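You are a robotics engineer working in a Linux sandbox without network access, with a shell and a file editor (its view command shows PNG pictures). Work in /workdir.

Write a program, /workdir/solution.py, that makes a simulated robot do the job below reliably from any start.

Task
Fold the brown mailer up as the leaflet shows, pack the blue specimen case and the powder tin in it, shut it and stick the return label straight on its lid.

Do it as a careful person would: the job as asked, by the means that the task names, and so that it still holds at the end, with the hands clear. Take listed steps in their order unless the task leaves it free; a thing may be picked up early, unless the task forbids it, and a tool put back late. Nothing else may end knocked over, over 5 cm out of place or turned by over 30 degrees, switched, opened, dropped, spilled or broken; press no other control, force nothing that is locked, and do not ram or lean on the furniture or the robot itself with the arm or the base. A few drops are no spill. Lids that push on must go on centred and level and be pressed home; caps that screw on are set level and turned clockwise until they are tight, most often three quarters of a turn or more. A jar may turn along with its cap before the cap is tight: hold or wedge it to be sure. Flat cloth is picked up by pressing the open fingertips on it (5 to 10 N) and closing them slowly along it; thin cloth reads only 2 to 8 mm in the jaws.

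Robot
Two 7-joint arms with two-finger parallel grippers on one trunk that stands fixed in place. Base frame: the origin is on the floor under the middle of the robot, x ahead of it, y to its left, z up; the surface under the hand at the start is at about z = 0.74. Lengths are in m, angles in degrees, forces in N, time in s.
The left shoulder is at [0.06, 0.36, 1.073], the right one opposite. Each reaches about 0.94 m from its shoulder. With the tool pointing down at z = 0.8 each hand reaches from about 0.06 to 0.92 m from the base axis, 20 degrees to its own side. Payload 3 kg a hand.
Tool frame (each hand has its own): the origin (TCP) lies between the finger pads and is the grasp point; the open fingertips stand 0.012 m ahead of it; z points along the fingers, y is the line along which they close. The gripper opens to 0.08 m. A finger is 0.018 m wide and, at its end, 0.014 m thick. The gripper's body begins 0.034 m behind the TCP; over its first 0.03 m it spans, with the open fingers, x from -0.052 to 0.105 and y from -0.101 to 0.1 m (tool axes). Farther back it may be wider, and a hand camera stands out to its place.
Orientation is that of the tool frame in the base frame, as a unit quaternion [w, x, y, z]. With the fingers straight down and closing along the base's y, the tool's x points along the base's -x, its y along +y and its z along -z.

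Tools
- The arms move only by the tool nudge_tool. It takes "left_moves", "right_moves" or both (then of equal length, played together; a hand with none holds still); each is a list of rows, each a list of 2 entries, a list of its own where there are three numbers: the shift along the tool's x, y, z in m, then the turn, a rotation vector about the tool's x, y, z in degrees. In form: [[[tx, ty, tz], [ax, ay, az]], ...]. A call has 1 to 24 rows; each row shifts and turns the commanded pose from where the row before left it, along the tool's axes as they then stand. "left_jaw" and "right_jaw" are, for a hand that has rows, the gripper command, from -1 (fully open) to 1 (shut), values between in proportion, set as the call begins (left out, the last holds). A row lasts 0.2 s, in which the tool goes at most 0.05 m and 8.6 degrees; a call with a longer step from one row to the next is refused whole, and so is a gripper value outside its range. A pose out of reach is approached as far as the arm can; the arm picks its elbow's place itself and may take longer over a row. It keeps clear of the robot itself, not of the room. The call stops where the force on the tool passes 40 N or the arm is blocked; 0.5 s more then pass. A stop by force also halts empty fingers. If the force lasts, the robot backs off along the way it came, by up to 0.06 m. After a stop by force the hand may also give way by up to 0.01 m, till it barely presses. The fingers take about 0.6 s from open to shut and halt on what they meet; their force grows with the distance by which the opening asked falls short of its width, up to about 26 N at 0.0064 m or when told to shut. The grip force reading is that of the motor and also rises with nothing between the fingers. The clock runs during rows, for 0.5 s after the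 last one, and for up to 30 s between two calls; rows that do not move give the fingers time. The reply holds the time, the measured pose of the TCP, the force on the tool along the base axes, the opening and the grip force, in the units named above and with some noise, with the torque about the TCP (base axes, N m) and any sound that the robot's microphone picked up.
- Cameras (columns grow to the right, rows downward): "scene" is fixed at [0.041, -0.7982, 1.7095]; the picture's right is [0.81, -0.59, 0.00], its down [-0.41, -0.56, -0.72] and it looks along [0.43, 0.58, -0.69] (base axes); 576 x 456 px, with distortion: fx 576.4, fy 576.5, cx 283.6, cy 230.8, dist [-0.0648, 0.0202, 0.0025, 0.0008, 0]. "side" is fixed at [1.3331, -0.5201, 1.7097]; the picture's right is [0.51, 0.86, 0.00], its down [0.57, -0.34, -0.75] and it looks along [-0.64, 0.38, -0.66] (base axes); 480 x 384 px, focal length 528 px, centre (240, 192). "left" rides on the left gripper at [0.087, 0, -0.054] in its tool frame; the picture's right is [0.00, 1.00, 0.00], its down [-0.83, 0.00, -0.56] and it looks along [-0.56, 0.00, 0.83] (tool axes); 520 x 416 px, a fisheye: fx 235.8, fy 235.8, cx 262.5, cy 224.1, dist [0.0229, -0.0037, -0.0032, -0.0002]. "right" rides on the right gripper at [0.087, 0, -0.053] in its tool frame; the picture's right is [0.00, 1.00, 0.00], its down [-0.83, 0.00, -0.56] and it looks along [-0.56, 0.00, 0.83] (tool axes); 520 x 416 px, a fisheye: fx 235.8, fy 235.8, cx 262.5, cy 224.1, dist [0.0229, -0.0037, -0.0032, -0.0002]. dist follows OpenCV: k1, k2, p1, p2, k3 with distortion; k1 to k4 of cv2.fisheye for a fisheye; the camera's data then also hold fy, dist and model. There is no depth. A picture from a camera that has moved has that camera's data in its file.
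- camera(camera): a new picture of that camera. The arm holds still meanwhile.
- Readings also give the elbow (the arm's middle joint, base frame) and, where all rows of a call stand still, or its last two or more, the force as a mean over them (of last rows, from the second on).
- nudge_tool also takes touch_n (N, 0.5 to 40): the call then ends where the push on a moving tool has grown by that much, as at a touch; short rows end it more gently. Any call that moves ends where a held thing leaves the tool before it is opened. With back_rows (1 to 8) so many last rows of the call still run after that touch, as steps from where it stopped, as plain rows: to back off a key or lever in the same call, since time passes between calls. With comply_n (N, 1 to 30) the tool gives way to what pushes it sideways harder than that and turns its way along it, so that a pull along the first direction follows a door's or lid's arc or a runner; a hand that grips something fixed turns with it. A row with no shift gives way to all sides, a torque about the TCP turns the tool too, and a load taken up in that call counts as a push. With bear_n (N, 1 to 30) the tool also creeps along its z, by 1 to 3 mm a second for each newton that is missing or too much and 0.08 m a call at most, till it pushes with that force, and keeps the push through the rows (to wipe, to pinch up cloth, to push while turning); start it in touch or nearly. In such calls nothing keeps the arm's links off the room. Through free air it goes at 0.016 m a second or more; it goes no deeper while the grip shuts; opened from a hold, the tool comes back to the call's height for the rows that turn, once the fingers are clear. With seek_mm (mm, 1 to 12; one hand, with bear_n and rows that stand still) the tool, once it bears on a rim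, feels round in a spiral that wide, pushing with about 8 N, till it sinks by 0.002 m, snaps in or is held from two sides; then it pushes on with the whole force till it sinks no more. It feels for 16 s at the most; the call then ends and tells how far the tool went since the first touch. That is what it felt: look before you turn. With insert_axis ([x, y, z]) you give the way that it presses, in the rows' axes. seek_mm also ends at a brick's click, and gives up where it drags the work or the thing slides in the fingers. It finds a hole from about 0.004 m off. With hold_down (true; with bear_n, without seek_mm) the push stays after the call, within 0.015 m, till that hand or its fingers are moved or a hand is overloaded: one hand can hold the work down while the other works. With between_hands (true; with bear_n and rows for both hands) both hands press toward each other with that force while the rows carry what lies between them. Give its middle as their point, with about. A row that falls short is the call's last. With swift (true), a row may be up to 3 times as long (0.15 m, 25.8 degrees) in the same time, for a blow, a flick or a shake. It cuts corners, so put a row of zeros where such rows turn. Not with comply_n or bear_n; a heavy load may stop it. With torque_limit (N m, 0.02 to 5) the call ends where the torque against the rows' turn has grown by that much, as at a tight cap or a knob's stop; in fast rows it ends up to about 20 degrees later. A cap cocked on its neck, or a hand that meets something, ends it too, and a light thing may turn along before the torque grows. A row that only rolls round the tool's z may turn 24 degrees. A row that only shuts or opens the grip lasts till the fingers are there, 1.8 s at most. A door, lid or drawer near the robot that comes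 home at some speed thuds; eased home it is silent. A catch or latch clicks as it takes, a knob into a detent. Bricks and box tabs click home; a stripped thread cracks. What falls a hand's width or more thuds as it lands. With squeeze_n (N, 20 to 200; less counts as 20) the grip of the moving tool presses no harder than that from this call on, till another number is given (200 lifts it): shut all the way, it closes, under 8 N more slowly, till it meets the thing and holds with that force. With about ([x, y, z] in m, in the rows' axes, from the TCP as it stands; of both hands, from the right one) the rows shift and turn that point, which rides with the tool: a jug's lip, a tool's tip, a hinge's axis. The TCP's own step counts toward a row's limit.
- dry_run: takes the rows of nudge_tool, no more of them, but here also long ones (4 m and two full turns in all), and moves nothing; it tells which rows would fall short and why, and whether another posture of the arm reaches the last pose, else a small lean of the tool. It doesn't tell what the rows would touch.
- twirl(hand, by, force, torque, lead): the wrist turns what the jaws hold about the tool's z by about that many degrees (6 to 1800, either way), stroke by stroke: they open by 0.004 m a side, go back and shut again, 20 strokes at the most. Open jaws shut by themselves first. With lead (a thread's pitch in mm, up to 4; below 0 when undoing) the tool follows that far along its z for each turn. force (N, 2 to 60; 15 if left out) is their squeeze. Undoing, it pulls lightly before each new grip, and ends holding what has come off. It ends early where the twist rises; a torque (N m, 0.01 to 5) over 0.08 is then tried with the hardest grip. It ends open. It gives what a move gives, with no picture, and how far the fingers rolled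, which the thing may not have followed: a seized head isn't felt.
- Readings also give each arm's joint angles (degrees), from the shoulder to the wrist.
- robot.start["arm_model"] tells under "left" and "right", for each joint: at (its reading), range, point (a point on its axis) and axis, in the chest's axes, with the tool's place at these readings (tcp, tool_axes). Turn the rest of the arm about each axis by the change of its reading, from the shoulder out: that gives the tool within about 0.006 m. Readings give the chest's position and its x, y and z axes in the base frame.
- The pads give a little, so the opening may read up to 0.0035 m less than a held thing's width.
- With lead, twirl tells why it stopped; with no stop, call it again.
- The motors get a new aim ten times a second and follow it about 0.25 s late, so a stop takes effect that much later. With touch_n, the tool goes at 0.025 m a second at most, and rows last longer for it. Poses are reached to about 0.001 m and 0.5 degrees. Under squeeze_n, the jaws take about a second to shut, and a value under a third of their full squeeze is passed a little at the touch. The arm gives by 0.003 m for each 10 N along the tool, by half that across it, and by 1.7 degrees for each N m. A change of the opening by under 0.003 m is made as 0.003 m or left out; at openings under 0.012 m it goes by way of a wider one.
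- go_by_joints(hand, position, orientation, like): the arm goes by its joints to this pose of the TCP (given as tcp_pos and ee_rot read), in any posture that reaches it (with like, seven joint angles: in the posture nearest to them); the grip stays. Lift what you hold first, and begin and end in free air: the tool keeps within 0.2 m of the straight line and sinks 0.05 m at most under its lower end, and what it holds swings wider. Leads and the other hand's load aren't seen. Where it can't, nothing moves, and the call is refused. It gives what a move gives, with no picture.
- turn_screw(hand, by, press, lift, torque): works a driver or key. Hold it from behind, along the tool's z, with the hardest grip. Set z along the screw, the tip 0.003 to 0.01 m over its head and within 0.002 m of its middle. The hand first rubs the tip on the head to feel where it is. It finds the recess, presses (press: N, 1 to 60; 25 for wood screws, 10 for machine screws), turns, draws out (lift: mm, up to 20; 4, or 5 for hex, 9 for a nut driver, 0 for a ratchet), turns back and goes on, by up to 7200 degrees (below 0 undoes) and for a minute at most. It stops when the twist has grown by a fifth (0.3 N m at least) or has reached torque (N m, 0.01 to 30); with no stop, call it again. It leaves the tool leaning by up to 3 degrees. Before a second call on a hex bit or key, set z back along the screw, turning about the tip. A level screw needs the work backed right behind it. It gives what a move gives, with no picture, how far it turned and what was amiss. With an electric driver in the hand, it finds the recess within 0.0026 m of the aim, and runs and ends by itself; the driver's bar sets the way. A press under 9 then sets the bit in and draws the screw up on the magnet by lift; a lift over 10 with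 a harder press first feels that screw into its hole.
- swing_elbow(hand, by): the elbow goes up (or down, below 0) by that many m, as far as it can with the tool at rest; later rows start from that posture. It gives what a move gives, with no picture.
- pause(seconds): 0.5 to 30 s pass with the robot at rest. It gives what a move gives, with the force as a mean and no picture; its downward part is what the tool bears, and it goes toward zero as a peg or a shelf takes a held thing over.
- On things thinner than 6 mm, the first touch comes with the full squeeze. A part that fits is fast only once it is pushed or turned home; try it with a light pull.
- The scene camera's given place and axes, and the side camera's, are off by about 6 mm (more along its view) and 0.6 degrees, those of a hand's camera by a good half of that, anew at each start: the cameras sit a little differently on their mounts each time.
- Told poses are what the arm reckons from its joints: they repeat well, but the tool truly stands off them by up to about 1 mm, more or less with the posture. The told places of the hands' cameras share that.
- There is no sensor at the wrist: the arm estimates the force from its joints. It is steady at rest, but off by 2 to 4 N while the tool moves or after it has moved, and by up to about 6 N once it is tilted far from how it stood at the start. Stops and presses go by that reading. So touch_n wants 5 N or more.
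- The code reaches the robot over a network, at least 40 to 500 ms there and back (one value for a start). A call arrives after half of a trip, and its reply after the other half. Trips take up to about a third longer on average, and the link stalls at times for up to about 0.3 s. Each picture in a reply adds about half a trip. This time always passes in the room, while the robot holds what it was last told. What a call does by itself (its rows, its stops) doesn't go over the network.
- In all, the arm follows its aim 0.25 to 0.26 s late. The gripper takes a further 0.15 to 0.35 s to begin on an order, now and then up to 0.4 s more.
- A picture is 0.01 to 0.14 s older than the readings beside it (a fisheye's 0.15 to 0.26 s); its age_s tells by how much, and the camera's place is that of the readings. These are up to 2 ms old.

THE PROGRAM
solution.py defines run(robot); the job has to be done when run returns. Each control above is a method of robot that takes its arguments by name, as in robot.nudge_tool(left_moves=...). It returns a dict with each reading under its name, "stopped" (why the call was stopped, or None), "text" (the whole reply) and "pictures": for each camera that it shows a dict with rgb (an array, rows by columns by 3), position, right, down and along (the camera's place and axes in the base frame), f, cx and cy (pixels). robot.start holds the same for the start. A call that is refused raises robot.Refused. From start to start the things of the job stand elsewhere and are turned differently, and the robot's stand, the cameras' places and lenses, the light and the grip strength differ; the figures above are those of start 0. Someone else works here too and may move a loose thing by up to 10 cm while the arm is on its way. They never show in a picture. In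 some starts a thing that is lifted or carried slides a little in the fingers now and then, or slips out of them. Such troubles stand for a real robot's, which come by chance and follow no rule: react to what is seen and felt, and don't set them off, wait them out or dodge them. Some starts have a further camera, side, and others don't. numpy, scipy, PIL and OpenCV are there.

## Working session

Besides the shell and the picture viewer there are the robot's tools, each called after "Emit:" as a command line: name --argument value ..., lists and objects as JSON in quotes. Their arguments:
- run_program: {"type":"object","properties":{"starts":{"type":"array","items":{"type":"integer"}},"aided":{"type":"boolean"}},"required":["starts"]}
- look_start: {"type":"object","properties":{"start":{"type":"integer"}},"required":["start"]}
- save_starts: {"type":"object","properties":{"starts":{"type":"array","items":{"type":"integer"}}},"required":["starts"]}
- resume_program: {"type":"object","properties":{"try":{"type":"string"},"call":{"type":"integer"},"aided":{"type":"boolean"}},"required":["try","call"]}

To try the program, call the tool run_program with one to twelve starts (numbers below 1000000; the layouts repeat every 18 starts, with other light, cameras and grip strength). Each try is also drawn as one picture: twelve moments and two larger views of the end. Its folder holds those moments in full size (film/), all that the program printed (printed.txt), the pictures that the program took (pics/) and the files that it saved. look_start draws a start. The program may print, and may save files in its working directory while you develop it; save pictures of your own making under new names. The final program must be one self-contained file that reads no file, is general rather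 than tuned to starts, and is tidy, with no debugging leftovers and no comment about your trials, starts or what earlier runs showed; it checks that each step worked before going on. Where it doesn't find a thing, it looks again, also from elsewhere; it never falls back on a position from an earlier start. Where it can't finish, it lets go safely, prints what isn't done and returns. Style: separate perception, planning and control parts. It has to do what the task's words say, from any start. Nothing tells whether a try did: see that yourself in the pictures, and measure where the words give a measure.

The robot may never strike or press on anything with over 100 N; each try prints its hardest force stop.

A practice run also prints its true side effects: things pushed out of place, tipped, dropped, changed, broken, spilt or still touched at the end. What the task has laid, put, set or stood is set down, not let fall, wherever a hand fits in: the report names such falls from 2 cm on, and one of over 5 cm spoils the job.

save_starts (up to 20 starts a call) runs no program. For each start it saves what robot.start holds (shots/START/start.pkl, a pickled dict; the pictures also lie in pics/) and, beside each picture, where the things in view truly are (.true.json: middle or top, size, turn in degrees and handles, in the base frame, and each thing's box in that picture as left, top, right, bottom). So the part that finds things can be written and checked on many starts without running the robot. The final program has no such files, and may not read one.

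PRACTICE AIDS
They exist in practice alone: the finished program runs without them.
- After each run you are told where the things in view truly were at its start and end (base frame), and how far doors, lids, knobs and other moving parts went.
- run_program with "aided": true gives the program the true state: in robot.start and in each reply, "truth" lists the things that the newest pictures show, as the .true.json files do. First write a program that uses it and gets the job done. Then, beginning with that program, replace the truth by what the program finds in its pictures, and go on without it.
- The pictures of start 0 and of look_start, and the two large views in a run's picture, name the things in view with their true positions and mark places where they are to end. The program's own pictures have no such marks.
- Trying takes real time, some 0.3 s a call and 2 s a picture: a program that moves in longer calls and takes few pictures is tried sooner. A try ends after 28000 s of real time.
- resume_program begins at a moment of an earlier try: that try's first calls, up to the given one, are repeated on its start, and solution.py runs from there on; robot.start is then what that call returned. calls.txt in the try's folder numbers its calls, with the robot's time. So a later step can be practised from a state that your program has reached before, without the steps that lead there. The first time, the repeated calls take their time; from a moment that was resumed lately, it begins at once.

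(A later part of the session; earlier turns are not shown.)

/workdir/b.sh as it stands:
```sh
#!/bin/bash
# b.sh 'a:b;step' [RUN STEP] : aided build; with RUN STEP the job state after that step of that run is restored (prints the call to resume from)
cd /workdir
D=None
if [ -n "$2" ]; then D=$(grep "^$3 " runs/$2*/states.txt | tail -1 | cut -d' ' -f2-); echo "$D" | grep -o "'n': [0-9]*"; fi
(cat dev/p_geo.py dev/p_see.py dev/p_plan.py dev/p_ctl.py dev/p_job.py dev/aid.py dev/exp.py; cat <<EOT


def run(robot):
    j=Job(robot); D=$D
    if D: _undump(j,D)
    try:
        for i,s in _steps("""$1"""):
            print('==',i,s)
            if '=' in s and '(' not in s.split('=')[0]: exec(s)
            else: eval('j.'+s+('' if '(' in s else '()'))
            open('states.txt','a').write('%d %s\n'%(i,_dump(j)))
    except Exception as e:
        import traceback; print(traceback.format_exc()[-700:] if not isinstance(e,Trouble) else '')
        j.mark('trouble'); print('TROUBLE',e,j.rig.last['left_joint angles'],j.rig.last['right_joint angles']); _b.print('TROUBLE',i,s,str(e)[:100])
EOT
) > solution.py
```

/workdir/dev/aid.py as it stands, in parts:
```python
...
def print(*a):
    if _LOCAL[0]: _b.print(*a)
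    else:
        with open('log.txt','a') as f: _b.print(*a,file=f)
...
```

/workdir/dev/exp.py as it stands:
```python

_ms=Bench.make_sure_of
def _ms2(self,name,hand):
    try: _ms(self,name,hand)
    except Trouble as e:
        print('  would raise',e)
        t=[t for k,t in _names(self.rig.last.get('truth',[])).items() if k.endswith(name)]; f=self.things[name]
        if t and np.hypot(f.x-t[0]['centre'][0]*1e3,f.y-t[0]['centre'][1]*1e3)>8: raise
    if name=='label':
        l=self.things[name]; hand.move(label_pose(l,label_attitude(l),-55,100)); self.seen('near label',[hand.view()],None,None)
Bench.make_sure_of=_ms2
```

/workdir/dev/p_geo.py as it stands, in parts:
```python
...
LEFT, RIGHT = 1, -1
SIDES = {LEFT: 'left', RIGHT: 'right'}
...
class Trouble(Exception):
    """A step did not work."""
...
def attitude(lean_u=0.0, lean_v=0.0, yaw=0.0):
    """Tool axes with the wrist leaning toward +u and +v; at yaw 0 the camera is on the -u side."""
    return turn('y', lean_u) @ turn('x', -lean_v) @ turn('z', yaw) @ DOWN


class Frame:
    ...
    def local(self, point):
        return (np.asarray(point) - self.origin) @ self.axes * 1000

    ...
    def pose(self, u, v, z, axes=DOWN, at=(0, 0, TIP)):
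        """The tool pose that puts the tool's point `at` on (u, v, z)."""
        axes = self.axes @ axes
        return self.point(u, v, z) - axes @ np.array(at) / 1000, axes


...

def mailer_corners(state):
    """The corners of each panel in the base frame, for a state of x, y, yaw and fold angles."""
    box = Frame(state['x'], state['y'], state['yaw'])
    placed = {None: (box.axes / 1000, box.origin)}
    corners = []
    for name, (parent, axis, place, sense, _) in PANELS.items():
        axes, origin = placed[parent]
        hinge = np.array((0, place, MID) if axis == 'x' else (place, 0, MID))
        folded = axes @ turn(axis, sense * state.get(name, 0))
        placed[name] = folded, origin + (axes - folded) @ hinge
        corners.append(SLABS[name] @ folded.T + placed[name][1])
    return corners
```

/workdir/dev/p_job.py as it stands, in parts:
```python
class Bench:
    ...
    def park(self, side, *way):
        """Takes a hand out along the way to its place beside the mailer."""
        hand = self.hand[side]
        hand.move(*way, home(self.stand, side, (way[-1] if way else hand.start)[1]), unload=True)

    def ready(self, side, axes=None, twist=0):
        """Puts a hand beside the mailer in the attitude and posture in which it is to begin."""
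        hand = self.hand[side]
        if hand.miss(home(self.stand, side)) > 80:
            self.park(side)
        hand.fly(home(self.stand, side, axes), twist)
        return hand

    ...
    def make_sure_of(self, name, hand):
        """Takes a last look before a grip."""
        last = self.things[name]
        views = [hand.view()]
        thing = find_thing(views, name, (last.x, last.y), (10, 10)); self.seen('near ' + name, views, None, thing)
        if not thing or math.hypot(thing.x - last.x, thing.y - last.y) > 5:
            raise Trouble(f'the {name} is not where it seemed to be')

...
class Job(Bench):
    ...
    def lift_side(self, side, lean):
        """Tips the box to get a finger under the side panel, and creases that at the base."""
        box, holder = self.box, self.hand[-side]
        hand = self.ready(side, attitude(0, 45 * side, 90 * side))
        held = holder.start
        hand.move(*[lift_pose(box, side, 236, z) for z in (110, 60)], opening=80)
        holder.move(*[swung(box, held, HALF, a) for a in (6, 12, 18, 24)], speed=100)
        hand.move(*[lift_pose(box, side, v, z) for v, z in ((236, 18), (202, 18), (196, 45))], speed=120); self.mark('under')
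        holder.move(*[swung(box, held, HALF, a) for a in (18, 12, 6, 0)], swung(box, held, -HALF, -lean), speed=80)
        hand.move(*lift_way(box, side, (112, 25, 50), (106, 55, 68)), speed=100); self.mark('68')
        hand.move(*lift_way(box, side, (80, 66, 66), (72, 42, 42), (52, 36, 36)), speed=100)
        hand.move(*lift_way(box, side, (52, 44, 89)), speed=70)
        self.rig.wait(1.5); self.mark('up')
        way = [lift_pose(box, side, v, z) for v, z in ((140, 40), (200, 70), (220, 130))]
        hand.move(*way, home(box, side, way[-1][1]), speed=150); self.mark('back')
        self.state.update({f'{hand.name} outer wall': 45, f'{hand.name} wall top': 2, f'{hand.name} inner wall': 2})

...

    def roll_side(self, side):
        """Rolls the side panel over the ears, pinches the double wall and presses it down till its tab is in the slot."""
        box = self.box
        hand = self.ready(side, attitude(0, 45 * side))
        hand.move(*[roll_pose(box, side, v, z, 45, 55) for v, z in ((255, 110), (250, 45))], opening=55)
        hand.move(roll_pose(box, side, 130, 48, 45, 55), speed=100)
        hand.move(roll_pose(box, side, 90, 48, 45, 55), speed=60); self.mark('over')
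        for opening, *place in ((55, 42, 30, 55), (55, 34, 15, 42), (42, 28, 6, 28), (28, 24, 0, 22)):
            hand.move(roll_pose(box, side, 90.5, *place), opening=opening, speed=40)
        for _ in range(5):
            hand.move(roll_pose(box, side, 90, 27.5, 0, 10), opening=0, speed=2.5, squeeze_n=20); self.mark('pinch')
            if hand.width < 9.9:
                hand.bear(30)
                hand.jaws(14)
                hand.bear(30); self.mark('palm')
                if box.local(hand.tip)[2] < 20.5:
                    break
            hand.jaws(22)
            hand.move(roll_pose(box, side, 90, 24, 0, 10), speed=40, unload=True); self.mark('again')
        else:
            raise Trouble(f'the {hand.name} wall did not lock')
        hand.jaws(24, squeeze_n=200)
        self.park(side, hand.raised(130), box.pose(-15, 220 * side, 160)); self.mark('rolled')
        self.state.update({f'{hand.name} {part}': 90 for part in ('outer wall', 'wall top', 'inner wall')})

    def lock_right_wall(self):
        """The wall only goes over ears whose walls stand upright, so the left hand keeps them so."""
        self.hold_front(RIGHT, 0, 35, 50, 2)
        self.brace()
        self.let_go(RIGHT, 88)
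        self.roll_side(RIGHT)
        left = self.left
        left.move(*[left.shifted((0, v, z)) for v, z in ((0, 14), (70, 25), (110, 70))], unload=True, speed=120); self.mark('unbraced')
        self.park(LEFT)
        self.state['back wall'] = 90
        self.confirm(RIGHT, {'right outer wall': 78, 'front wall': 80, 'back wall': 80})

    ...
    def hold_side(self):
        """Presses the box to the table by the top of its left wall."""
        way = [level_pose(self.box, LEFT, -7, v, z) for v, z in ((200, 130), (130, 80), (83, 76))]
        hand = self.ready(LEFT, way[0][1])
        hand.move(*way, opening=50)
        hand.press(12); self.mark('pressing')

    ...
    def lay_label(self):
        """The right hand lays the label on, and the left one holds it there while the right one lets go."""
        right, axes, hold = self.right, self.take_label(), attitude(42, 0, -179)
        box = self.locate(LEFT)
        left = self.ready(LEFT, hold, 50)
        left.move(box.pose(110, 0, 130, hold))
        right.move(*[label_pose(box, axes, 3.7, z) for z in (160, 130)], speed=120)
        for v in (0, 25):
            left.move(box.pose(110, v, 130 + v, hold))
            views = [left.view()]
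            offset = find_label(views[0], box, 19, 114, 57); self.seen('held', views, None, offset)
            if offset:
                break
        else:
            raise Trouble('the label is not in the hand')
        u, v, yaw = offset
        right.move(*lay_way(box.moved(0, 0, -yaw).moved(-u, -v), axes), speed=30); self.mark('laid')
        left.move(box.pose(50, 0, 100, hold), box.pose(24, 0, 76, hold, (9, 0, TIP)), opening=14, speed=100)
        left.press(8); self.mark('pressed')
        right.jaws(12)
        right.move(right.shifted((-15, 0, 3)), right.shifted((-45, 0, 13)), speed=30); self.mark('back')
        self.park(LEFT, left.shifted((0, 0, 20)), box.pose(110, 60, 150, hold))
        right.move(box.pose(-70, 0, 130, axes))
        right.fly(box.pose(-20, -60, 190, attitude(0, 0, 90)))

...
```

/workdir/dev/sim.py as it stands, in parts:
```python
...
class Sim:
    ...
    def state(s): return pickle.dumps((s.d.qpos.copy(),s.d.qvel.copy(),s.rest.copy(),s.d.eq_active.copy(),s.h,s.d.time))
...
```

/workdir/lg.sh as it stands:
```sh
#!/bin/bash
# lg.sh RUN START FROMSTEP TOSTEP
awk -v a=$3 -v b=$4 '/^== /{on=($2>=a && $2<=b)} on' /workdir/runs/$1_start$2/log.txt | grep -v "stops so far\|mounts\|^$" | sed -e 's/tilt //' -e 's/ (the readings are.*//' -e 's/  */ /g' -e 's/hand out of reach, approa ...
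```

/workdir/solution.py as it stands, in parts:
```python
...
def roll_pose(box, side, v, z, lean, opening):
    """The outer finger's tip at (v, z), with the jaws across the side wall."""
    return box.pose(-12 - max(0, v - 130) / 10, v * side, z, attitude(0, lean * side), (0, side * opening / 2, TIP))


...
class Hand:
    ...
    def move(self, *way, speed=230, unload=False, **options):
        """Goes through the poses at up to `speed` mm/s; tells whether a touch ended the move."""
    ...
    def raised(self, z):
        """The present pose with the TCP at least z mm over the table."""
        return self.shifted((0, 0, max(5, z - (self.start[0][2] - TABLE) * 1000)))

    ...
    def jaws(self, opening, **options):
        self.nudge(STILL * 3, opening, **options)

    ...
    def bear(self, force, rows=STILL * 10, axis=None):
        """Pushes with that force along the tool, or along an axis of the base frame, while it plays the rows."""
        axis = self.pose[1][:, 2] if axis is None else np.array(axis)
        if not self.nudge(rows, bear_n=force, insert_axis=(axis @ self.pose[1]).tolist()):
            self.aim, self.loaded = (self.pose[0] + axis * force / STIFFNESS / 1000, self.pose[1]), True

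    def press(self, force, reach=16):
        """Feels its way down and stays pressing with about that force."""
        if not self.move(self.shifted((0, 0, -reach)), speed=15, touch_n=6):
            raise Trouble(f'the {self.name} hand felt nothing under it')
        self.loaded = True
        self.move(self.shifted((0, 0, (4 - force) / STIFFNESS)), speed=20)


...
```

```bash
cd /workdir; for f in runs/049_start{2,6,9,5} runs/050_start{0,1,6,7,11,13}; do echo "## $f"; awk '/^touch/{n++} n==1 && /^(touch|drag|press|half|over) /' $f/log.txt | head -5 | sed -e 's/ t[0-9]* c[0-9]* / /' -e 's/  */ /g' | cut -c1-150; done
```

```text
## runs/049_start2
touch 454 56 -1.3 tilt 0 fw=88 lbe=86 rfe=85 lfe=83 row=45 rbe=88 bw=64 F [4 0 1] [-1 -1 2] w 44.8 2.3 z 73.9 36.0
drag 454 56 -1.0 tilt 0 fw=87 lbe=86 lfe=82 rfe=85 row=45 rbe=88 bw=87 F [10 0 14] [-1 -1 1] w 43.9 2.3 z 70.6 36.0
press 454 56 -1.0 tilt 0 fw=87 lbe=86 lfe=82 rfe=85 row=45 rbe=88 bw=87 F [ 9 1 22] [-1 -1 0] w 43.6 2.3 z 70.3 36.0
half 454 56 -1.3 tilt 0 rwt=9 riw=7 lbe=86 lfe=82 row=90 rfe=90 rbe=90 F [ 4 2 22] [ 1 -4 -2] w 44.3 55.3 z 70.5 68.5
over 454 56 -1.0 tilt 0 rwt=50 riw=12 row=90 rfe=90 lbe=87 lfe=82 rbe=90 F [ 4 1 24] [ 2 -5 1] w 44.3 55.3 z 70.5 67.7
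## runs/049_start6
touch 475 114 -0.0 tilt 0 fw=87 lbe=88 rfe=86 lfe=85 row=45 rbe=87 bw=64 F [-1 -2 3] [0 0 0] w 45.0 2.9 z 73.1 37.9
drag 475 114 0.7 tilt 0 fw=86 lbe=88 lfe=82 rfe=86 row=45 rbe=87 bw=88 F [ 7 -1 13] [-3 -2 0] w 43.2 3.1 z 70.6 37.4
press 475 114 0.7 tilt 0 fw=86 lbe=88 lfe=82 rfe=86 row=45 rbe=87 bw=88 F [ 7 1 21] [-2 -2 0] w 42.6 3.1 z 70.2 37.4
half 475 114 0.6 tilt 0 rwt=8 lfe=83 riw=6 lbe=90 row=90 rfe=90 rbe=90 F [ 1 0 24] [ 0 0 -1] w 43.7 54.6 z 70.2 68.2
over 475 114 0.6 tilt 0 rwt=51 riw=11 row=90 rfe=90 lfe=83 lbe=90 rbe=90 F [ 1 0 24] [-1 0 2] w 43.7 54.9 z 70.2 67.6
## runs/049_start9
touch 472 112 -0.3 tilt 0 fw=88 lbe=83 rfe=86 lfe=83 row=45 rbe=86 bw=64 F [-3 -3 2] [1 1 2] w 45.0 2.9 z 73.2 37.2
drag 471 112 0.3 tilt 0 fw=86 lbe=82 lfe=81 rfe=86 row=45 rbe=86 bw=87 F [ 4 -2 14] [-2 -2 2] w 43.6 2.9 z 70.5 37.2
press 471 112 0.3 tilt 0 fw=87 lbe=82 lfe=81 rfe=86 row=45 rbe=86 bw=87 F [ 4 -1 20] [-1 -2 2] w 43.6 2.9 z 70.3 37.1
half 471 112 0.3 tilt 0 rwt=9 lbe=83 riw=7 lfe=81 row=90 rfe=90 rbe=90 F [-1 -1 21] [-2 0 2] w 44.3 54.7 z 70.5 67.2
over 471 112 0.3 tilt 0 rwt=50 riw=12 row=90 rfe=90 lbe=85 lfe=82 rbe=90 F [-1 0 22] [ 1 -2 2] w 44.3 55.1 z 70.3 68.6
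## runs/049_start5
touch 455 -58 0.6 tilt 0 fw=88 lbe=84 rfe=83 lfe=85 lw=4 row=43 bw=61 rbe=87 F [-1 -1 2] [-1 -4 1] w 45.1 2.8 z 72.9 36.7
drag 455 -58 1.0 tilt 0 fw=86 lbe=83 lfe=82 rfe=83 lw=4 row=43 rbe=87 bw=86 F [ 3 -1 15] [-4 -2 0] w 43.4 2.8 z 70.5 36.7
press 455 -58 1.0 tilt 0 fw=86 lbe=83 lfe=82 rfe=83 lw=4 row=43 rbe=87 bw=86 F [ 2 2 25] [-3 -3 0] w 43.1 2.8 z 70.0 36.6
half 456 -58 1.3 tilt 0 riw=62 rwt=30 lfe=83 lbe=85 row=53 rfe=83 rbe=87 lw=4 F [-2 2 26] [ 3 -2 1] w 44.0 55.2 z 70.0 67.0
over 456 -58 1.3 tilt 0 rwt=22 riw=46 row=90 rfe=90 lfe=83 lbe=85 rbe=90 lw=4 F [-2 2 26] [ 3 -4 -1] w 44.0 55.2 z 70.0 67.2
## runs/050_start0
touch 457 -24 0.3 tilt 0 fw=88 lbe=80 rfe=86 lfe=84 lw=6 row=45 rbe=84 bw=64 F [0 3 5] [0 0 1] w 45.0 2.9 z 72.8 36.5
press 457 -24 0.3 tilt 0 fw=88 lfe=84 lbe=80 rfe=86 lw=6 row=45 rbe=84 bw=86 F [-3 5 23] [ 0 -1 1] w 43.9 2.9 z 69.9 36.4
over 457 -24 0.7 tilt 0 rwt=50 riw=12 row=90 lfe=85 rfe=90 lbe=82 rbe=90 lw=6 rw=9 F [-3 4 23] [ 0 -7 4] w 44.2 55.4 z 69.9 68.6
over 457 -25 -0.3 tilt 1 lwt=51 liw=12 rfe=89 low=90 lfe=90 lbe=90 rwt=91 riw=89 fw=89 row=90 lw=6 F [0 3 3] [ 0 -2 11] w 54.9 2.9 z 67.7 43.0
## runs/050_start1
touch 470 -56 -1.0 tilt 0 fw=87 lbe=84 rfe=84 lfe=85 row=43 bw=64 rbe=88 F [1 1 1] [1 1 0] w 44.9 3.0 z 73.3 35.6
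press 471 -56 -0.3 tilt 0 fw=86 lbe=82 lfe=83 rfe=84 row=43 rbe=88 bw=89 F [ 7 4 22] [-2 -1 0] w 42.2 3.0 z 69.1 35.2
over 471 -56 -0.0 tilt 0 rwt=22 riw=46 row=90 rfe=90 lfe=84 lbe=84 rbe=90 F [ 2 3 22] [2 0 1] w 43.9 55.4 z 68.9 67.2
## runs/050_start6
touch 473 119 0.3 tilt 0 fw=88 lbe=83 rfe=85 lfe=85 row=43 rbe=82 bw=64 F [-1 -2 3] [-1 1 0] w 45.0 2.6 z 73.3 35.8
press 473 119 0.6 tilt 0 fw=87 lfe=83 lbe=82 rfe=85 row=42 rbe=82 bw=87 F [ 5 -1 22] [-2 -2 0] w 42.4 2.6 z 69.9 36.0
over 475 119 1.6 tilt 0 rwt=20 riw=48 rfe=90 row=90 lfe=83 lbe=86 rbe=90 rw=5 F [ 0 -1 24] [ 0 -1 1] w 43.7 55.1 z 69.9 66.7
## runs/050_start7
touch 466 -46 -0.0 tilt 0 fw=88 lbe=83 rfe=86 lfe=84 lw=4 row=43 bw=63 rbe=88 F [4 4 5] [0 1 2] w 45.1 2.7 z 72.9 37.4
press 466 -46 0.7 tilt 0 fw=87 lfe=82 lbe=82 rfe=86 lw=4 row=43 rbe=88 bw=88 F [ 8 6 23] [-1 0 2] w 43.3 2.7 z 69.8 37.3
over 467 -46 1.3 tilt 0 rwt=23 riw=44 rfe=90 row=90 lfe=82 lbe=85 rbe=90 lw=4 F [ 4 5 23] [-1 -3 0] w 43.9 54.9 z 69.8 67.2
## runs/050_start11
touch 520 84 -0.0 tilt 0 fw=88 lbe=83 rfe=84 lfe=84 row=42 rbe=84 bw=64 F [ 4 -1 3] [-2 0 0] w 45.1 2.8 z 73.2 36.6
press 520 85 0.3 tilt 0 fw=87 lfe=81 lbe=82 rfe=84 row=42 rbe=84 bw=87 F [ 6 0 22] [-2 -1 -1] w 43.4 2.8 z 69.8 36.6
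over 521 85 1.0 tilt 0 rwt=22 riw=47 row=90 rfe=89 lfe=82 lbe=84 rbe=89 rw=6 F [ 3 0 22] [ 0 -1 1] w 44.1 54.9 z 70.1 67.0
over 521 83 -0.6 tilt 1 lwt=51 liw=12 rfe=89 low=90 lfe=90 rwt=94 riw=86 lbe=90 row=90 fw=89 F [1 1 2] [0 2 7] w 54.9 2.8 z 68.1 42.8
## runs/050_start13
touch 452 1 -0.0 tilt 0 fw=88 lbe=81 rfe=85 lfe=83 row=44 bw=64 rbe=87 F [-3 0 -1] [-2 0 0] w 44.8 2.9 z 72.2 35.3
press 452 1 0.3 tilt 0 fw=86 lbe=80 lfe=81 rfe=85 row=44 rbe=87 bw=86 F [ 3 5 22] [-4 -2 0] w 43.1 2.9 z 68.5 35.1
over 453 1 1.3 tilt 0 rwt=24 riw=44 rfe=90 row=90 lbe=81 lfe=81 rbe=90 F [-1 3 24] [ 0 -1 2] w 44.1 54.9 z 69.1 67.5
```

```bash
cd /workdir; ./lg.sh 050 11 6 6 200 | sed -n 5,24p | cut -c1-170; ./lg.sh 050 13 6 6 200 | tail -32 | cut -c1-170
```

```text
touch t390 c215 520 84 -0.0 0 fw=88 lbe=83 rfe=84 lfe=84 row=42 rbe=84 bw=64 F [ 4 -1 3] [-2 0 0] w 45.1 2.8 z 73.2 36.6
press t398 c217 520 85 0.3 0 fw=87 lfe=81 lbe=82 rfe=84 row=42 rbe=84 bw=87 F [ 6 0 22] [-2 -1 -1] w 43.4 2.8 z 69.8 36.6
over t410 c223 521 85 1.0 0 rwt=22 riw=47 row=90 rfe=89 lfe=82 lbe=84 rbe=89 rw=6 F [ 3 0 22] [ 0 -1 1] w 44.1 54.9 z 70.1 67.0
pinch t418 c228 521 85 1.0 0 riw=122 row=90 rfe=90 rwt=58 rbe=90 lfe=82 lbe=84 fw=86 F [ 4 0 22] [-1 2 -3] w 43.7 8.8 z 70.0 25.9
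palm t426 c231 522 85 1.0 0 riw=105 row=90 rfe=90 rwt=70 rbe=90 lfe=82 lbe=85 fw=85 F [ 5 -1 20] [-11 -6 31] w 44.1 14.0 z 69.8 21.6
again t430 c233 522 85 1.0 0 row=90 riw=108 rfe=89 rwt=65 rbe=89 lfe=82 lbe=85 fw=86 F [ 4 -1 22] [2 3 3] w 43.7 22.4 z 69.8 22.5
pinch t433 c234 521 84 1.0 1 row=90 riw=118 rfe=90 rwt=62 rbe=90 lfe=81 lbe=84 fw=86 F [ 4 -1 19] [-1 3 -3] w 44.1 9.1 z 68.8 26.4
palm t440 c237 522 84 1.0 0 row=90 riw=105 rfe=90 rwt=70 rbe=90 lfe=81 lbe=85 fw=85 F [ 5 -3 22] [-10 -3 29] w 44.1 14.3 z 70.1 21.7
again t444 c239 522 84 1.0 0 row=90 riw=107 rfe=89 rwt=65 rbe=89 lfe=81 lbe=85 fw=86 F [ 3 -3 23] [1 2 1] w 43.7 22.7 z 70.0 23.3
pinch t446 c240 521 84 1.0 1 riw=118 row=90 rfe=90 rwt=62 rbe=90 lfe=81 lbe=85 fw=86 F [ 4 -1 20] [-1 -4 0] w 44.1 9.1 z 69.3 27.1
 * nudge heard: click
 STOP stopped in row 1 (right hand): the force on the tool passed its limit at 54 N
palm t453 c243 522 84 1.3 0 riw=86 row=90 rfe=90 rwt=93 rbe=90 lfe=81 lbe=85 fw=88 F [ 4 -2 2] [-9 -5 30] w 44.8 15.0 z 70.4 19.6
rolled t458 c245 522 84 1.0 0 lfe=81 lbe=85 fw=89 bw=89 rw=6 F [ 1 -2 6] [0 1 1] w 44.8 23.4 z 70.2 179.8
unbraced t460 c246 522 84 1.0 0 lfe=81 lbe=85 rw=6 rwt=93 F [ 4 -3 1] [-1 0 0] w 44.8 23.4 z 140.1 179.6
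 SEEN 16 locate q=0.82 err -0.2 -1.1 -0.8 fw=90/-99 bw=89/-99 l=-1/0 lfe=80/-99 lbe=85/-99 rfe=88/89 rbe=94/89 row=90/90 rwt=90/93 riw=90/86
 SEEN 19 locate q=0.84 err 0.4 1.0 -0.4 fw=72/-99 bw=77/-99 l=-0/-0 lfe=86/-99 lbe=85/85 rfe=84/85 rbe=87/87 row=55/52 rwt=6/42 riw=9/71
 SEEN 20 locate q=0.86 err 0.5 0.9 -0.4 fw=72/-99 bw=77/-99 l=-0/-0 lfe=86/-99 lbe=88/85 rfe=84/85 rbe=85/87 row=53/52 rwt=8/42 riw=11/71
holding t534 c305 456 -1 1.0 0 fw=88 rfe=85 riw=71 row=51 rbe=87 rwt=41 bw=72 lfe=81 lbe=85 F [ 1 2 -1] [-2 -3 7] w 80.0 2.9 z 179.8 37.7
 SEEN 21 locate q=0.77 err -0.2 0.8 -0.3 fw=81/88 bw=72/72 l=-1/-0 lfe=86/81 lbe=87/85 rfe=84/85 rbe=89/87 row=55/51 rwt=10/41 riw=12/71
touch t547 c313 456 -1 0.6 0 fw=88 lbe=85 rfe=85 lfe=81 riw=71 row=51 rbe=87 rwt=41 F [-1 2 2] [-1 0 0] w 44.8 2.5 z 72.4 37.7
press t554 c315 456 -1 1.0 0 fw=87 lbe=85 lfe=79 rfe=85 riw=71 row=51 rbe=87 rwt=41 F [ 3 3 22] [-2 -2 0] w 43.7 2.5 z 69.1 37.7
over t566 c321 456 -1 1.0 0 rwt=41 riw=71 row=90 rfe=90 lbe=86 lfe=79 rbe=90 F [-2 4 26] [-2 0 0] w 44.1 55.7 z 69.0 67.4
pinch t575 c326 455 -1 0.3 1 riw=118 row=90 rfe=90 rwt=61 rbe=90 lbe=86 lfe=81 fw=87 F [-2 6 27] [ 0 2 -3] w 44.1 8.9 z 69.0 26.5
palm t583 c329 456 -1 0.7 0 riw=106 row=90 rfe=90 rwt=70 rbe=90 lbe=87 lfe=81 fw=86 F [-1 4 25] [-8 -4 29] w 44.1 14.1 z 69.0 21.7
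again t586 c331 456 -1 0.7 0 row=90 riw=107 rfe=89 rwt=66 rbe=89 lbe=87 lfe=81 fw=87 F [-1 5 26] [0 3 0] w 44.1 22.2 z 69.0 25.4
pinch t589 c332 456 -1 0.6 0 riw=115 row=90 rfe=90 rwt=65 rbe=90 lbe=87 lfe=81 fw=87 F [-1 5 26] [-1 -1 -1] w 44.1 9.1 z 69.0 27.6
 * nudge heard: click
palm t596 c335 456 -1 0.6 0 riw=91 row=90 rfe=90 rwt=90 rbe=90 lbe=87 lfe=81 fw=87 F [-1 4 25] [-6 0 29] w 43.9 14.3 z 69.0 19.6
rolled t600 c337 456 -1 1.0 0 lbe=87 lfe=81 bw=88 fw=87 F [-3 4 24] [0 1 0] w 43.7 24.3 z 69.1 181.6
unbraced t602 c338 456 -1 1.0 0 lfe=81 lbe=86 rwt=88 F [-2 3 -2] [-1 0 0] w 44.8 24.3 z 132.8 181.1
 SEEN 22 locate q=0.90 err -0.4 0.7 -0.9 fw=79/-99 bw=89/-99 l=-1/-0 lfe=90/-99 lbe=88/-99 rfe=84/89 rbe=89/89 row=87/90 rwt=90/88 riw=90/91
trouble t612 c344 456 -1 0.6 0 rwt=88 rbe=89 lbe=86 row=90 riw=91 F [-2 1 -2] [-1 0 -1] w 44.8 79.4 z 179.3 181.2
 J [-14 26 2 128 77 91 26] [ 17 3 -6 138 17 38 -92]
Trouble: the front wall stands at only 79 degrees.
 SEEN 23 locate q=0.95 err -0.5 0.8 -0.2 fw=80/-99 bw=89/-99 l=-2/-0 lfe=91/81 lbe=88/86 rfe=85/-99 rbe=89/89 row=88/90 rwt=90/88 riw=90/91
 SEEN 24 locate q=0.94 err -0.1 0.6 -0.9 fw=79/-99 bw=88/-99 l=-1/-0 lfe=92/-99 lbe=88/-99 rfe=85/89 rbe=89/89 row=87/90 rwt=90/88 riw=90/91
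 SEEN 25 locate q=0.95 err -0.2 0.7 -1.0 fw=79/-99 bw=88/-99 l=-1/-0 lfe=93/-99 lbe=88/-99 rfe=86/89 rbe=89/89 row=87/90 rwt=90/88 riw=90/91
holding t645 c370 456 -1 0.0 0 fw=88 rfe=89 riw=91 rwt=88 row=90 rbe=89 bw=88 lfe=81 lbe=86 F [-2 2 -1] [-2 -2 5] w 80.0 2.5 z 180.9 37.4
 SEEN 26 locate q=0.84 err 0.4 0.2 0.8 fw=80/88 bw=89/88 l=-2/-0 lfe=94/81 lbe=88/-99 rfe=88/89 rbe=90/89 row=91/90 rwt=91/88 riw=90/91
touch t658 c378 457 0 0.3 0 fw=88 lfe=80 lbe=86 rfe=89 riw=91 rwt=88 row=90 rbe=89 F [-1 1 -1] [-1 0 0] w 44.8 2.5 z 69.5 37.4
press t666 c380 456 -0 0.3 0 fw=88 lfe=81 lbe=87 rfe=89 riw=91 rwt=88 row=90 rbe=89 F [-6 5 21] [1 0 0] w 44.5 2.5 z 68.5 37.5
over t677 c386 457 -0 0.3 0 rwt=88 riw=91 row=90 lfe=81 rfe=89 lbe=87 rbe=89 F [-2 2 19] [-1 0 1] w 44.1 55.7 z 68.8 67.8
pinch t686 c391 457 0 0.6 1 riw=93 row=90 rfe=89 rwt=88 rbe=89 lfe=83 lbe=88 fw=89 F [-4 5 19] [ 1 6 -5] w 44.3 9.5 z 67.9 27.5
palm t693 c394 457 0 0.3 0 riw=90 row=90 rfe=90 rwt=90 rbe=90 lfe=83 lbe=89 fw=89 F [-1 2 16] [-10 -4 30] w 44.1 14.4 z 68.8 19.7
rolled t698 c396 457 0 0.0 0 lfe=83 lbe=89 fw=89 bw=89 F [-4 3 18] [0 0 0] w 44.1 24.5 z 68.7 181.7
unbraced t700 c397 457 0 0.0 0 lfe=83 lbe=88 rwt=89 F [ 0 1 -1] [ 0 0 -1] w 44.8 24.5 z 133.3 181.2
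 SEEN 27 locate q=0.92 err 0.4 1.1 -0.1 fw=89/-99 bw=89/-99 l=-1/-0 lfe=95/-99 lbe=89/-99 rfe=88/89 rbe=90/89 row=88/90 rwt=90/89 riw=90/90
```

```bash
cd /workdir; for f in runs/049_start{2,6,9,5} runs/050_start{0,1,6,7,11,13}; do echo "## $f"; python3 - $f <<'E'
import sys,re
o=[]
for l in open(sys.argv[1]+'/log.txt'):
    t=l.split()[0] if l.strip() else ''
    if t in ('150','top','68','up','back','holding','press','half') and ' F ' in l:
        d=dict(re.findall(r'(\w+)=(-?\d+)',l)); o.append((t,d))
def show(t,d,ks): return t+':'+'/'.join(d.get(k,'-') for k in ks)
i=[n for n,(t,d) in enumerate(o) if t=='68'][:2]
print('  ears',*[show(t,d,['lfe','rfe'] if t=='150' else ['lbe','rbe']) for t,d in o[:i[0]] if t in('150','top')])
print('  R',*[show(t,d,['fw','bw','rfe','rbe','row','riw']) for t,d in o[i[0]:i[0]+6]])
j=[n for n,(t,d) in enumerate(o) if t=='68' and 'low' in d]
if j: print('  L',*[show(t,d,['fw','bw','lfe','lbe','low','liw']) for t,d in o[j[0]:j[0]+4]])
E
done
```

```text
## runs/049_start2
  ears 150:148/- top:153/- 150:83/151 top:86/154
  R 68:82/62/85/-/64/6 up:82/62/91/90/90/- back:82/62/85/-/-/- holding:88/64/85/88/45/- press:87/87/85/88/45/- half:-/-/90/90/90/7
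  L 68:89/88/87/-/62/7 up:89/-/89/89/87/- back:89/88/85/86/-/- half:88/-/90/90/90/5
## runs/049_start6
  ears 150:150/- top:156/- 150:85/151 top:88/154
  R 68:81/63/86/-/63/6 up:81/63/89/89/89/- back:81/63/86/-/-/- holding:88/64/86/87/45/- press:86/88/86/87/45/- half:-/-/90/90/90/6
  L 68:89/89/87/-/62/6 up:89/-/89/89/88/- back:89/89/85/88/-/- half:89/-/90/90/90/6
## runs/049_start9
  ears 150:148/- top:154/- 150:83/153 top:83/152
  R 68:82/62/86/-/64/6 up:82/62/91/90/90/- back:82/62/86/-/-/- holding:88/63/86/86/45/- press:87/87/86/86/45/- half:-/-/90/90/90/7
  L 68:89/88/87/-/62/7 up:89/-/89/89/87/- back:89/88/85/86/-/- half:89/-/90/90/90/5
## runs/049_start5
  ears 150:152/- top:150/- 150:85/148 top:84/156
  R 68:82/61/83/-/63/6 up:82/61/89/89/88/- back:82/61/83/-/-/- holding:88/63/83/87/43/- press:86/86/83/87/43/- half:-/-/83/87/53/62
  L 68:89/89/87/-/63/6 up:89/-/90/90/90/- back:89/89/85/85/-/- half:89/-/90/90/90/7
## runs/050_start0
  ears 150:149/- top:145/- 150:84/152 top:82/149
  R 68:81/64/86/-/63/6 up:81/64/89/89/90/- back:81/64/86/-/-/- holding:88/65/86/84/45/- press:88/86/86/84/45/- holding:89/88/89/89/90/89
  L 68:90/88/87/-/63/6 up:90/-/89/89/87/- back:90/88/85/84/-/- 68:90/-/89/90/90/87
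## runs/050_start1
  ears 150:152/- top:155/- 150:85/149 top:83/156
  R 68:82/62/84/-/62/7 up:82/62/89/88/87/- back:82/62/84/-/-/- holding:87/63/84/88/43/- press:86/89/84/88/43/- holding:88/73/85/88/50/70
## runs/050_start6
  ears 150:150/- top:153/- 150:85/150 top:83/145
  R 68:81/64/85/-/61/7 up:81/64/88/87/86/- back:82/64/85/-/-/- holding:88/65/85/82/43/- press:87/87/85/82/42/- holding:88/73/85/82/51/71
## runs/050_start7
  ears 150:148/- top:145/- 150:84/151 top:82/155
  R 68:81/64/86/-/62/7 up:81/64/89/88/86/- back:81/64/86/-/-/- holding:88/64/86/88/43/- press:87/88/86/88/43/- holding:88/73/86/88/51/70
## runs/050_start11
  ears 150:149/- top:156/- 150:84/149 top:84/150
  R 68:82/63/84/-/61/7 up:82/63/88/87/85/- back:82/63/84/84/-/- holding:88/64/84/84/42/- press:87/87/84/84/42/- holding:89/89/89/89/90/86
  L 68:89/89/87/-/63/6 up:89/-/89/89/90/- back:89/89/85/88/-/- 68:90/-/89/90/90/86
## runs/050_start13
  ears 150:148/- top:156/- 150:83/152 top:80/155
  R 68:81/62/85/-/62/6 up:81/62/89/89/89/- back:81/62/85/-/-/- holding:88/63/85/87/44/- press:86/86/85/87/44/- holding:88/72/85/87/51/71
  L 68:89/89/87/-/63/6 up:89/-/89/89/89/- back:89/89/85/88/-/- 68:90/-/89/90/90/87
```

```bash
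cd /workdir; ./lg.sh 050 11 8 12 400 | sed -E 's/ (fw|bw|l|lfe|lbe|rfe|rbe|row|low|rwt|lwt|riw|liw|lw|rw|f)=-?[0-9]+(\/-?[0-9]+)?//g' | cut -c1-170; for s in 0 13; do grep "near\|would\|held\|stuck" runs/050_start$s/log.txt | cut -c1-120; done
```

```text
== 8 do(8)
 SEEN 19 case err -0.1 1.3 yaw -63/-63
 SEEN 20 near case [ 1.1 -1.9 0. ]
picked t551 c300 520 84 -0.0 0 F [0 0 1] [-1 1 -2] w 47.6 39.9 z 8.4 180.3
trouble t553 c301 520 84 -0.0 0 F [0 1 0] [ 0 0 -2] w 0.0 39.9 z 36.2 180.2
 J [ 10 26 -10 132 10 22 -45] [ 9 15 4 124 51 44 -117]
Trouble: the left hand lost what it held.
 SEEN 21 locate q=0.98 err -0.5 0.7 -0.1
 SEEN 22 locate q=0.88 err 0.3 -1.3 -0.9
 SEEN 23 case err 1.0 2.4 yaw -57/-58
 SEEN 24 near case [ 0.1 -2.9 0. ]
picked t589 c328 520 84 -0.0 0 F [-1 -1 2] [ 1 1 -1] w 47.9 79.8 z 9.0 179.7
in t595 c330 520 84 -0.0 0 F [1 0 0] [0 1 1] w 47.9 79.8 z 21.5 179.4 case [ 4. 30. 21.] -2.0 0
packed t601 c332 519 87 0.0 0 F [-1 1 0] [1 1 1] w 52.8 79.8 z 160.8 179.4 case [ 4. 30. 12.] -2.0 0
 SEEN 25 locate q=0.94 err -0.1 0.9 -0.6
== 9 do(9)
 SEEN 26 tin err 0.7 -0.9 yaw 0/-127
 SEEN 27 near tin [1. 1. 0.]
picked t624 c347 519 87 0.0 0 F [0 0 1] [2 0 0] w 49.0 79.8 z 8.8 179.5 case [ 6. 25. 12.] -2.0 0
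in t631 c349 519 87 -0.3 0 F [0 1 0] [ 0 0 -1] w 49.0 79.8 z 22.8 179.5 case [ 6. 25. 12.] -2.0 0 r tin [ -8. -28. 23.] -127.0 0
packed t636 c351 519 86 -0.3 0 F [0 1 0] [ 0 0 -1] w 53.9 79.8 z 159.6 179.3 case [ 6. 25. 12.] -2.0 0 r tin [ -8. -28. 12.] -128.0 0
 SEEN 28 locate q=0.96 err -0.6 1.0 -0.6
== 10 do(10)
pressing t653 c361 519 86 0.0 0 F [ 4 -3 10] [1 2 0] w 50.0 79.8 z 74.6 179.6 case [ 6. 26. 12.] -2.0 0 r tin [ -7. -27. 12.] -128.0 0
140 t663 c364 517 87 -2.0 0 F [ 2 -3 10] [-2 -1 -1] w 49.7 50.0 z 74.5 120.0 case [ 4. 27. 12.] -3.0 0 r tin [-10. -26. 12.] -129.0 0
pinched t669 c367 517 87 -2.0 0 F [ 3 -3 10] [-4 0 0] w 49.7 6.6 z 74.5 120.0 case [ 4. 27. 12.] -3.0 0 r tin [-10. -26. 12.] -129.0 0
left t672 c369 520 88 -3.0 0 F [ 3 -2 2] [-4 0 0] w 50.0 6.6 z 179.7 119.9 case [ 7. 27. 12.] -5.0 0 r tin [ -8. -25. 12.] -130.0 0
flap t683 c373 521 87 -2.0 0 F [-1 0 4] [-2 2 -1] w 79.8 6.6 z 143.1 119.8 case [ 6. 27. 12.] -4.0 0 r tin [ -8. -25. 12.] -130.0 0
140 t696 c378 520 88 -3.0 0 F [ 2 -2 1] [-1 -1 -1] w 50.0 6.6 z 120.7 119.9 case [ 5. 27. 12.] -4.0 0 r tin [ -9. -25. 12.] -130.0 0
pinched t701 c381 519 87 -1.0 0 F [4 0 1] [-2 0 -1] w 6.6 6.6 z 119.7 119.9 case [ 3. 27. 12.] -3.0 0 r tin [-11. -26. 12.] -129.0 0
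left t705 c383 521 89 -3.0 0 F [ 3 -3 1] [-2 -1 1] w 80.1 6.3 z 178.7 119.8 case [ 3. 28. 12.] -4.0 0 r tin [-12. -24. 12.] -130.0 0
 SEEN 29 locate q=0.92 err -0.7 1.2 -0.5
pressing t723 c392 522 90 -4.0 0 F [ 2 -2 10] [-2 0 0] w 50.0 6.3 z 74.5 120.0 case [ 2. 26. 12.] -5.0 0 r tin [-12. -26. 12.] -131.0 0
left t727 c394 519 90 -6.0 0 F [ 3 -3 10] [-1 -2 -2] w 50.0 79.4 z 74.4 180.4 case [ 0. 27. 12.] -7.0 0 r tin [-16. -25. 12.] -133.0 0
 SEEN 30 locate q=0.96 err 0.7 -0.1 0.1
68 t743 c402 519 90 -6.0 0 F [ 4 -3 10] [-2 -2 5] w 50.0 44.4 z 74.4 81.3 case [-0. 27. 12.] -7.0 0 r tin [-14. -26. 12.] -133.0 0
86 t744 c403 519 90 -6.0 0 F [ 4 -3 10] [ 0 -1 4] w 50.0 43.4 z 74.4 69.3 case [-0. 27. 12.] -7.0 0 r tin [-14. -26. 12.] -133.0 0
90 t748 c405 519 90 -6.0 0 F [ 5 -3 10] [ 2 -4 11] w 50.0 43.7 z 74.4 64.4 case [-0. 27. 12.] -7.0 0 r tin [-14. -26. 12.] -133.0 0
shut t750 c406 519 90 -6.0 0 F [ 4 -2 11] [0 0 1] w 50.0 43.7 z 74.4 178.7 case [-0. 27. 12.] -7.0 0 r tin [-14. -26. 12.] -133.0 0
left t753 c408 519 91 -5.9 0 F [ 3 -3 1] [0 0 1] w 50.0 43.7 z 181.1 178.6 case [-0. 27. 12.] -7.0 0 r tin [-14. -26. 12.] -133.0 0
 SEEN 31 locate q=0.99 err -0.4 1.4 0.3
== 11 do(11)
 SEEN 32 label err 0.7 -1.9 yaw -6/-96
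 SEEN 33 near label [1. 1. 0.]
 SEEN 34 near label None
grip t780 c427 519 91 -5.9 0 F [0 0 1] [ 3 -2 4] w 80.1 0.3 z 179.8 80.7 case [ 1. 25. 12.] -7.0 0 r tin [-13. -27. 12.] -133.0 0
 J [ -4 11 4 126 14 43 -100] [ 10 27 2 127 -135 35 61]
peeled t784 c429 519 91 -6.0 0 F [0 1 0] [1 1 0] w 80.1 0.3 z 179.8 160.3 case [ 1. 25. 12.] -7.0 0 r tin [-13. -27. 12.] -133.0 0
 SEEN 35 locate q=0.98 err -0.5 1.2 0.2
 SEEN 36 held [np.float64(-1.0), np.float64(1.0), 1]
laid t806 c441 519 91 -6.0 0 F [0 0 1] [ 2 -1 0] w 80.1 0.3 z 130.3 81.3 label [ 1. -0. 71.] -96.0 20 case [ 1. 25. 12.] -7.0 0 r tin [-13. -28. 12.] -133.0 0
pressed t810 c444 519 91 -6.0 0 F [-1 2 7] [ 0 -1 -1] w 13.6 0.3 z 71.5 81.3 label [ 1. -0. 70.] -96.0 25 case [ 1. 25. 12.] -7.0 0 r tin [-13. -28. 12.] -133.0 0
back t815 c446 519 91 -6.0 0 F [-1 2 7] [ 2 -1 1] w 13.6 12.3 z 71.4 94.3 label [-0. -0. 64.] -96.0 3 case [ 1. 25. 12.] -7.0 0 r tin [-13. -28. 12.] -133.0 0
== 12 do(12)
 SEEN 37 locate q=0.96 err 1.0 -0.9 0.1
 SEEN 38 stuck [np.float64(-1.0), np.float64(2.0), 1]
rubbed t936 c557 522 94 -5.5 0 F [ 1 -1 0] [0 1 1] w 14.0 0.0 z 180.8 180.2 label [ 0. 6. 64.] -96.0 3 case [ 2. 31. 12.] -7.0 0 r tin [-12. -22. 12.] -133.0 0
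 SEEN 39 locate q=0.95 err 1.1 -0.7 -0.1
 SEEN 40 stuck [np.float64(-2.0), np.float64(2.0), 1]
 SEEN 20 near case [ 1.1 -0.9  0. ]
 SEEN 23 near tin [1. 1. 0.]
   STOP stopped in row 3 (right hand): the held thing left the tool; the commanded pose is now the measured one
 SEEN 29 near label [0. 0. 0.]
 SEEN 30 near label None
 SEEN 32 held [np.float64(-1.0), np.float64(-3.0), 0]
 SEEN 34 stuck [np.float64(0.0), np.float64(5.0), 1]
 SEEN 36 stuck [np.float64(0.0), np.float64(5.0), 1]
 SEEN 31 near case [-0.9 -1.9  1. ]
 SEEN 34 near tin [ 2. -1.  0.]
   STOP stopped in row 3 (right hand): the held thing left the tool; the commanded pose is now the measured one
 SEEN 40 near label [2. 0. 0.]
 SEEN 41 near label None
 SEEN 43 held [np.float64(3.0), np.float64(-2.0), 0]
 SEEN 45 stuck [np.float64(-4.0), np.float64(3.0), 1]
 SEEN 47 stuck [np.float64(-5.0), np.float64(3.0), 1]
```

View /workdir/runs/050_start11/film.png

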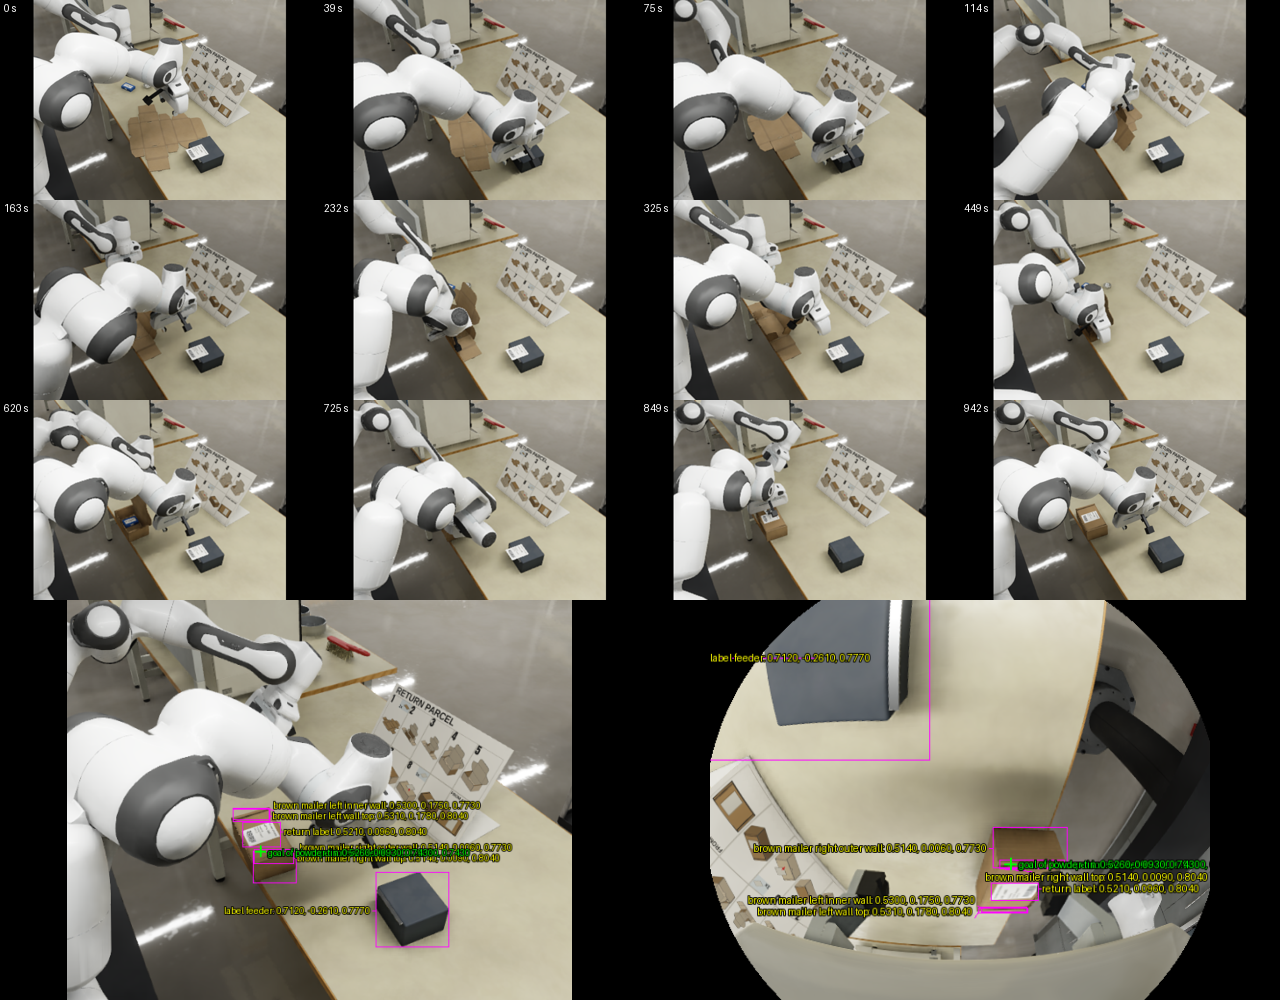

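```bash
cd /workdir; python3 - <<'E'
p='dev/p_job.py'; s=open(p).read()
old=s[s.index("    def roll_side(self, side):"):s.index("    def lock_right_wall")]
s=s.replace(old,'''    def roll_side(self, side):
        """Comes in under the raised side panel and rolls it over the ears, till both its walls lie between the jaws."""
        box = self.box
        hand = self.ready(side, attitude(0, 45 * side))
        hand.move(*[roll_pose(box, side, v, z, 45, 55) for v, z in ((255, 110), (250, 45))], opening=55)
        hand.move(*[roll_pose(box, side, v, z, 45, 55) for v, z in ((248, 30), (215, 30), (185, 48), (130, 48))], speed=100); self.mark('half')
        hand.move(roll_pose(box, side, 90, 48, 45, 55), speed=60); self.mark('over')
        for opening, *place in ((55, 42, 30, 55), (55, 34, 15, 42), (42, 28, 6, 28), (28, 24, 0, 22)):
            hand.move(roll_pose(box, side, 90.5, *place), opening=opening, speed=40)
        self.mark('22')
        self.state.update(side_folds(side, 51, 50, 65))
        self.seat_tab(side)
        hand.jaws(24, squeeze_n=200)
        self.park(side, hand.raised(130), box.pose(-15, 220 * side, 160)); self.mark('rolled')
        self.state.update(side_folds(side, 90, 90, 90))

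    def seat_tab(self, side):
        """Pinches the double wall and presses on its top with the palm; the hand sinks as the tab enters the slot."""
        box, hand = self.box, self.hand[side]
        for _ in range(5):
            hand.move(roll_pose(box, side, 90, 27.5, 0, 10), opening=0, speed=2.5, squeeze_n=20); self.mark('pinch')
            if hand.width < 9.9:
                hand.bear(30); self.mark('bear')
                hand.jaws(14)
                hand.bear(30); self.mark('palm')
                if box.local(hand.tip)[2] < 20.5:
                    return
            hand.move(roll_pose(box, side, 90.5, 28, 0, 44), opening=44, speed=40, unload=True); self.mark('wide')
            if side == RIGHT:
                self.left.bear(22, axis=(0, 0, -1))
            hand.bear(30); self.mark('crease')
            hand.move(roll_pose(box, side, 90.5, 24, 0, 22), opening=28, speed=40, unload=True); self.mark('again')
        raise Trouble(f'the {hand.name} wall did not lock')

''')
s=s.replace("self.state.update({f'{hand.name} outer wall': 45, f'{hand.name} wall top': 2, f'{hand.name} inner wall': 2})","self.state.update(side_folds(side, 45, 2, 2))")
s=s.replace("{'right outer wall': 78, 'front wall': 80, 'back wall': 80}","{'right outer wall': 78}")
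s=s.replace("(52, 44, 89)","(52, 44, 90)")
s=s.replace("hand.press(12); self.mark('pressing')","hand.press(18); self.mark('pressing')")
s=s.replace("thing.y - last.y) > 5:","thing.y - last.y) > 8:")
s=s.replace("        u, v, yaw = offset\n","        u, v, yaw = offset - np.clip(offset, (-3, -3, -1), (3, 3, 1))\n")
open(p,'w').write(s)
p='dev/p_geo.py'; s=open(p).read()
s=s.replace('''def mailer_corners(state):''','''def side_folds(side, *angles):
    return {f'{SIDES[side]} {part}': angle for part, angle in zip(('outer wall', 'wall top', 'inner wall'), angles)}


def mailer_corners(state):''')
open(p,'w').write(s)
E
echo > dev/exp.py
sed -n '222,231p' runs/050_start7/calls.txt | cut -c1-100; ./b.sh 'j.state.update(x=463.5,y=-45.8,yaw=0.8);seat_tab(-1)' 050_start7 5; tail -16 solution.py | head -12 | cut -c1-200
```

```text
222 445.2 s nudge_tool
223 446.8 s nudge_tool
224 447.9 s nudge_tool
225 449.2 s nudge_tool
226 450.4 s nudge_tool
227 451.8 s nudge_tool
228 455.8 s nudge_tool
229 458.5 s nudge_tool
230 460.8 s nudge_tool
231 463.5 s nudge_tool
'n': 199
    for h,m,l in zip((j.left,j.right),D['mounts'],D['loaded']): h.mount[:]=m; h.loaded=l



def run(robot):
    j=Job(robot); D={'state': {'base': 0.0, 'front wall': 77.5, 'back wall': 64.2, 'lid': -1.4, 'flap': 0.0, 'left front ear': 79.8, 'left back ear': 87.9, 'left wing': 0.0, 'left outer wall': 0.0, 'l
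    if D: _undump(j,D)
    try:
        for i,s in _steps("""j.state.update(x=463.5,y=-45.8,yaw=0.8);seat_tab(-1)"""):
            print('==',i,s)
            if '=' in s and '(' not in s.split('=')[0]: exec(s)
            else: eval('j.'+s+('' if '(' in s else '()'))
```

```bash
cd /workdir; ./b.sh 'state.update(x=463.5,y=-45.8,yaw=0.8);seat_tab(-1)' 050_start7 5
```

```text
'n': 199
```

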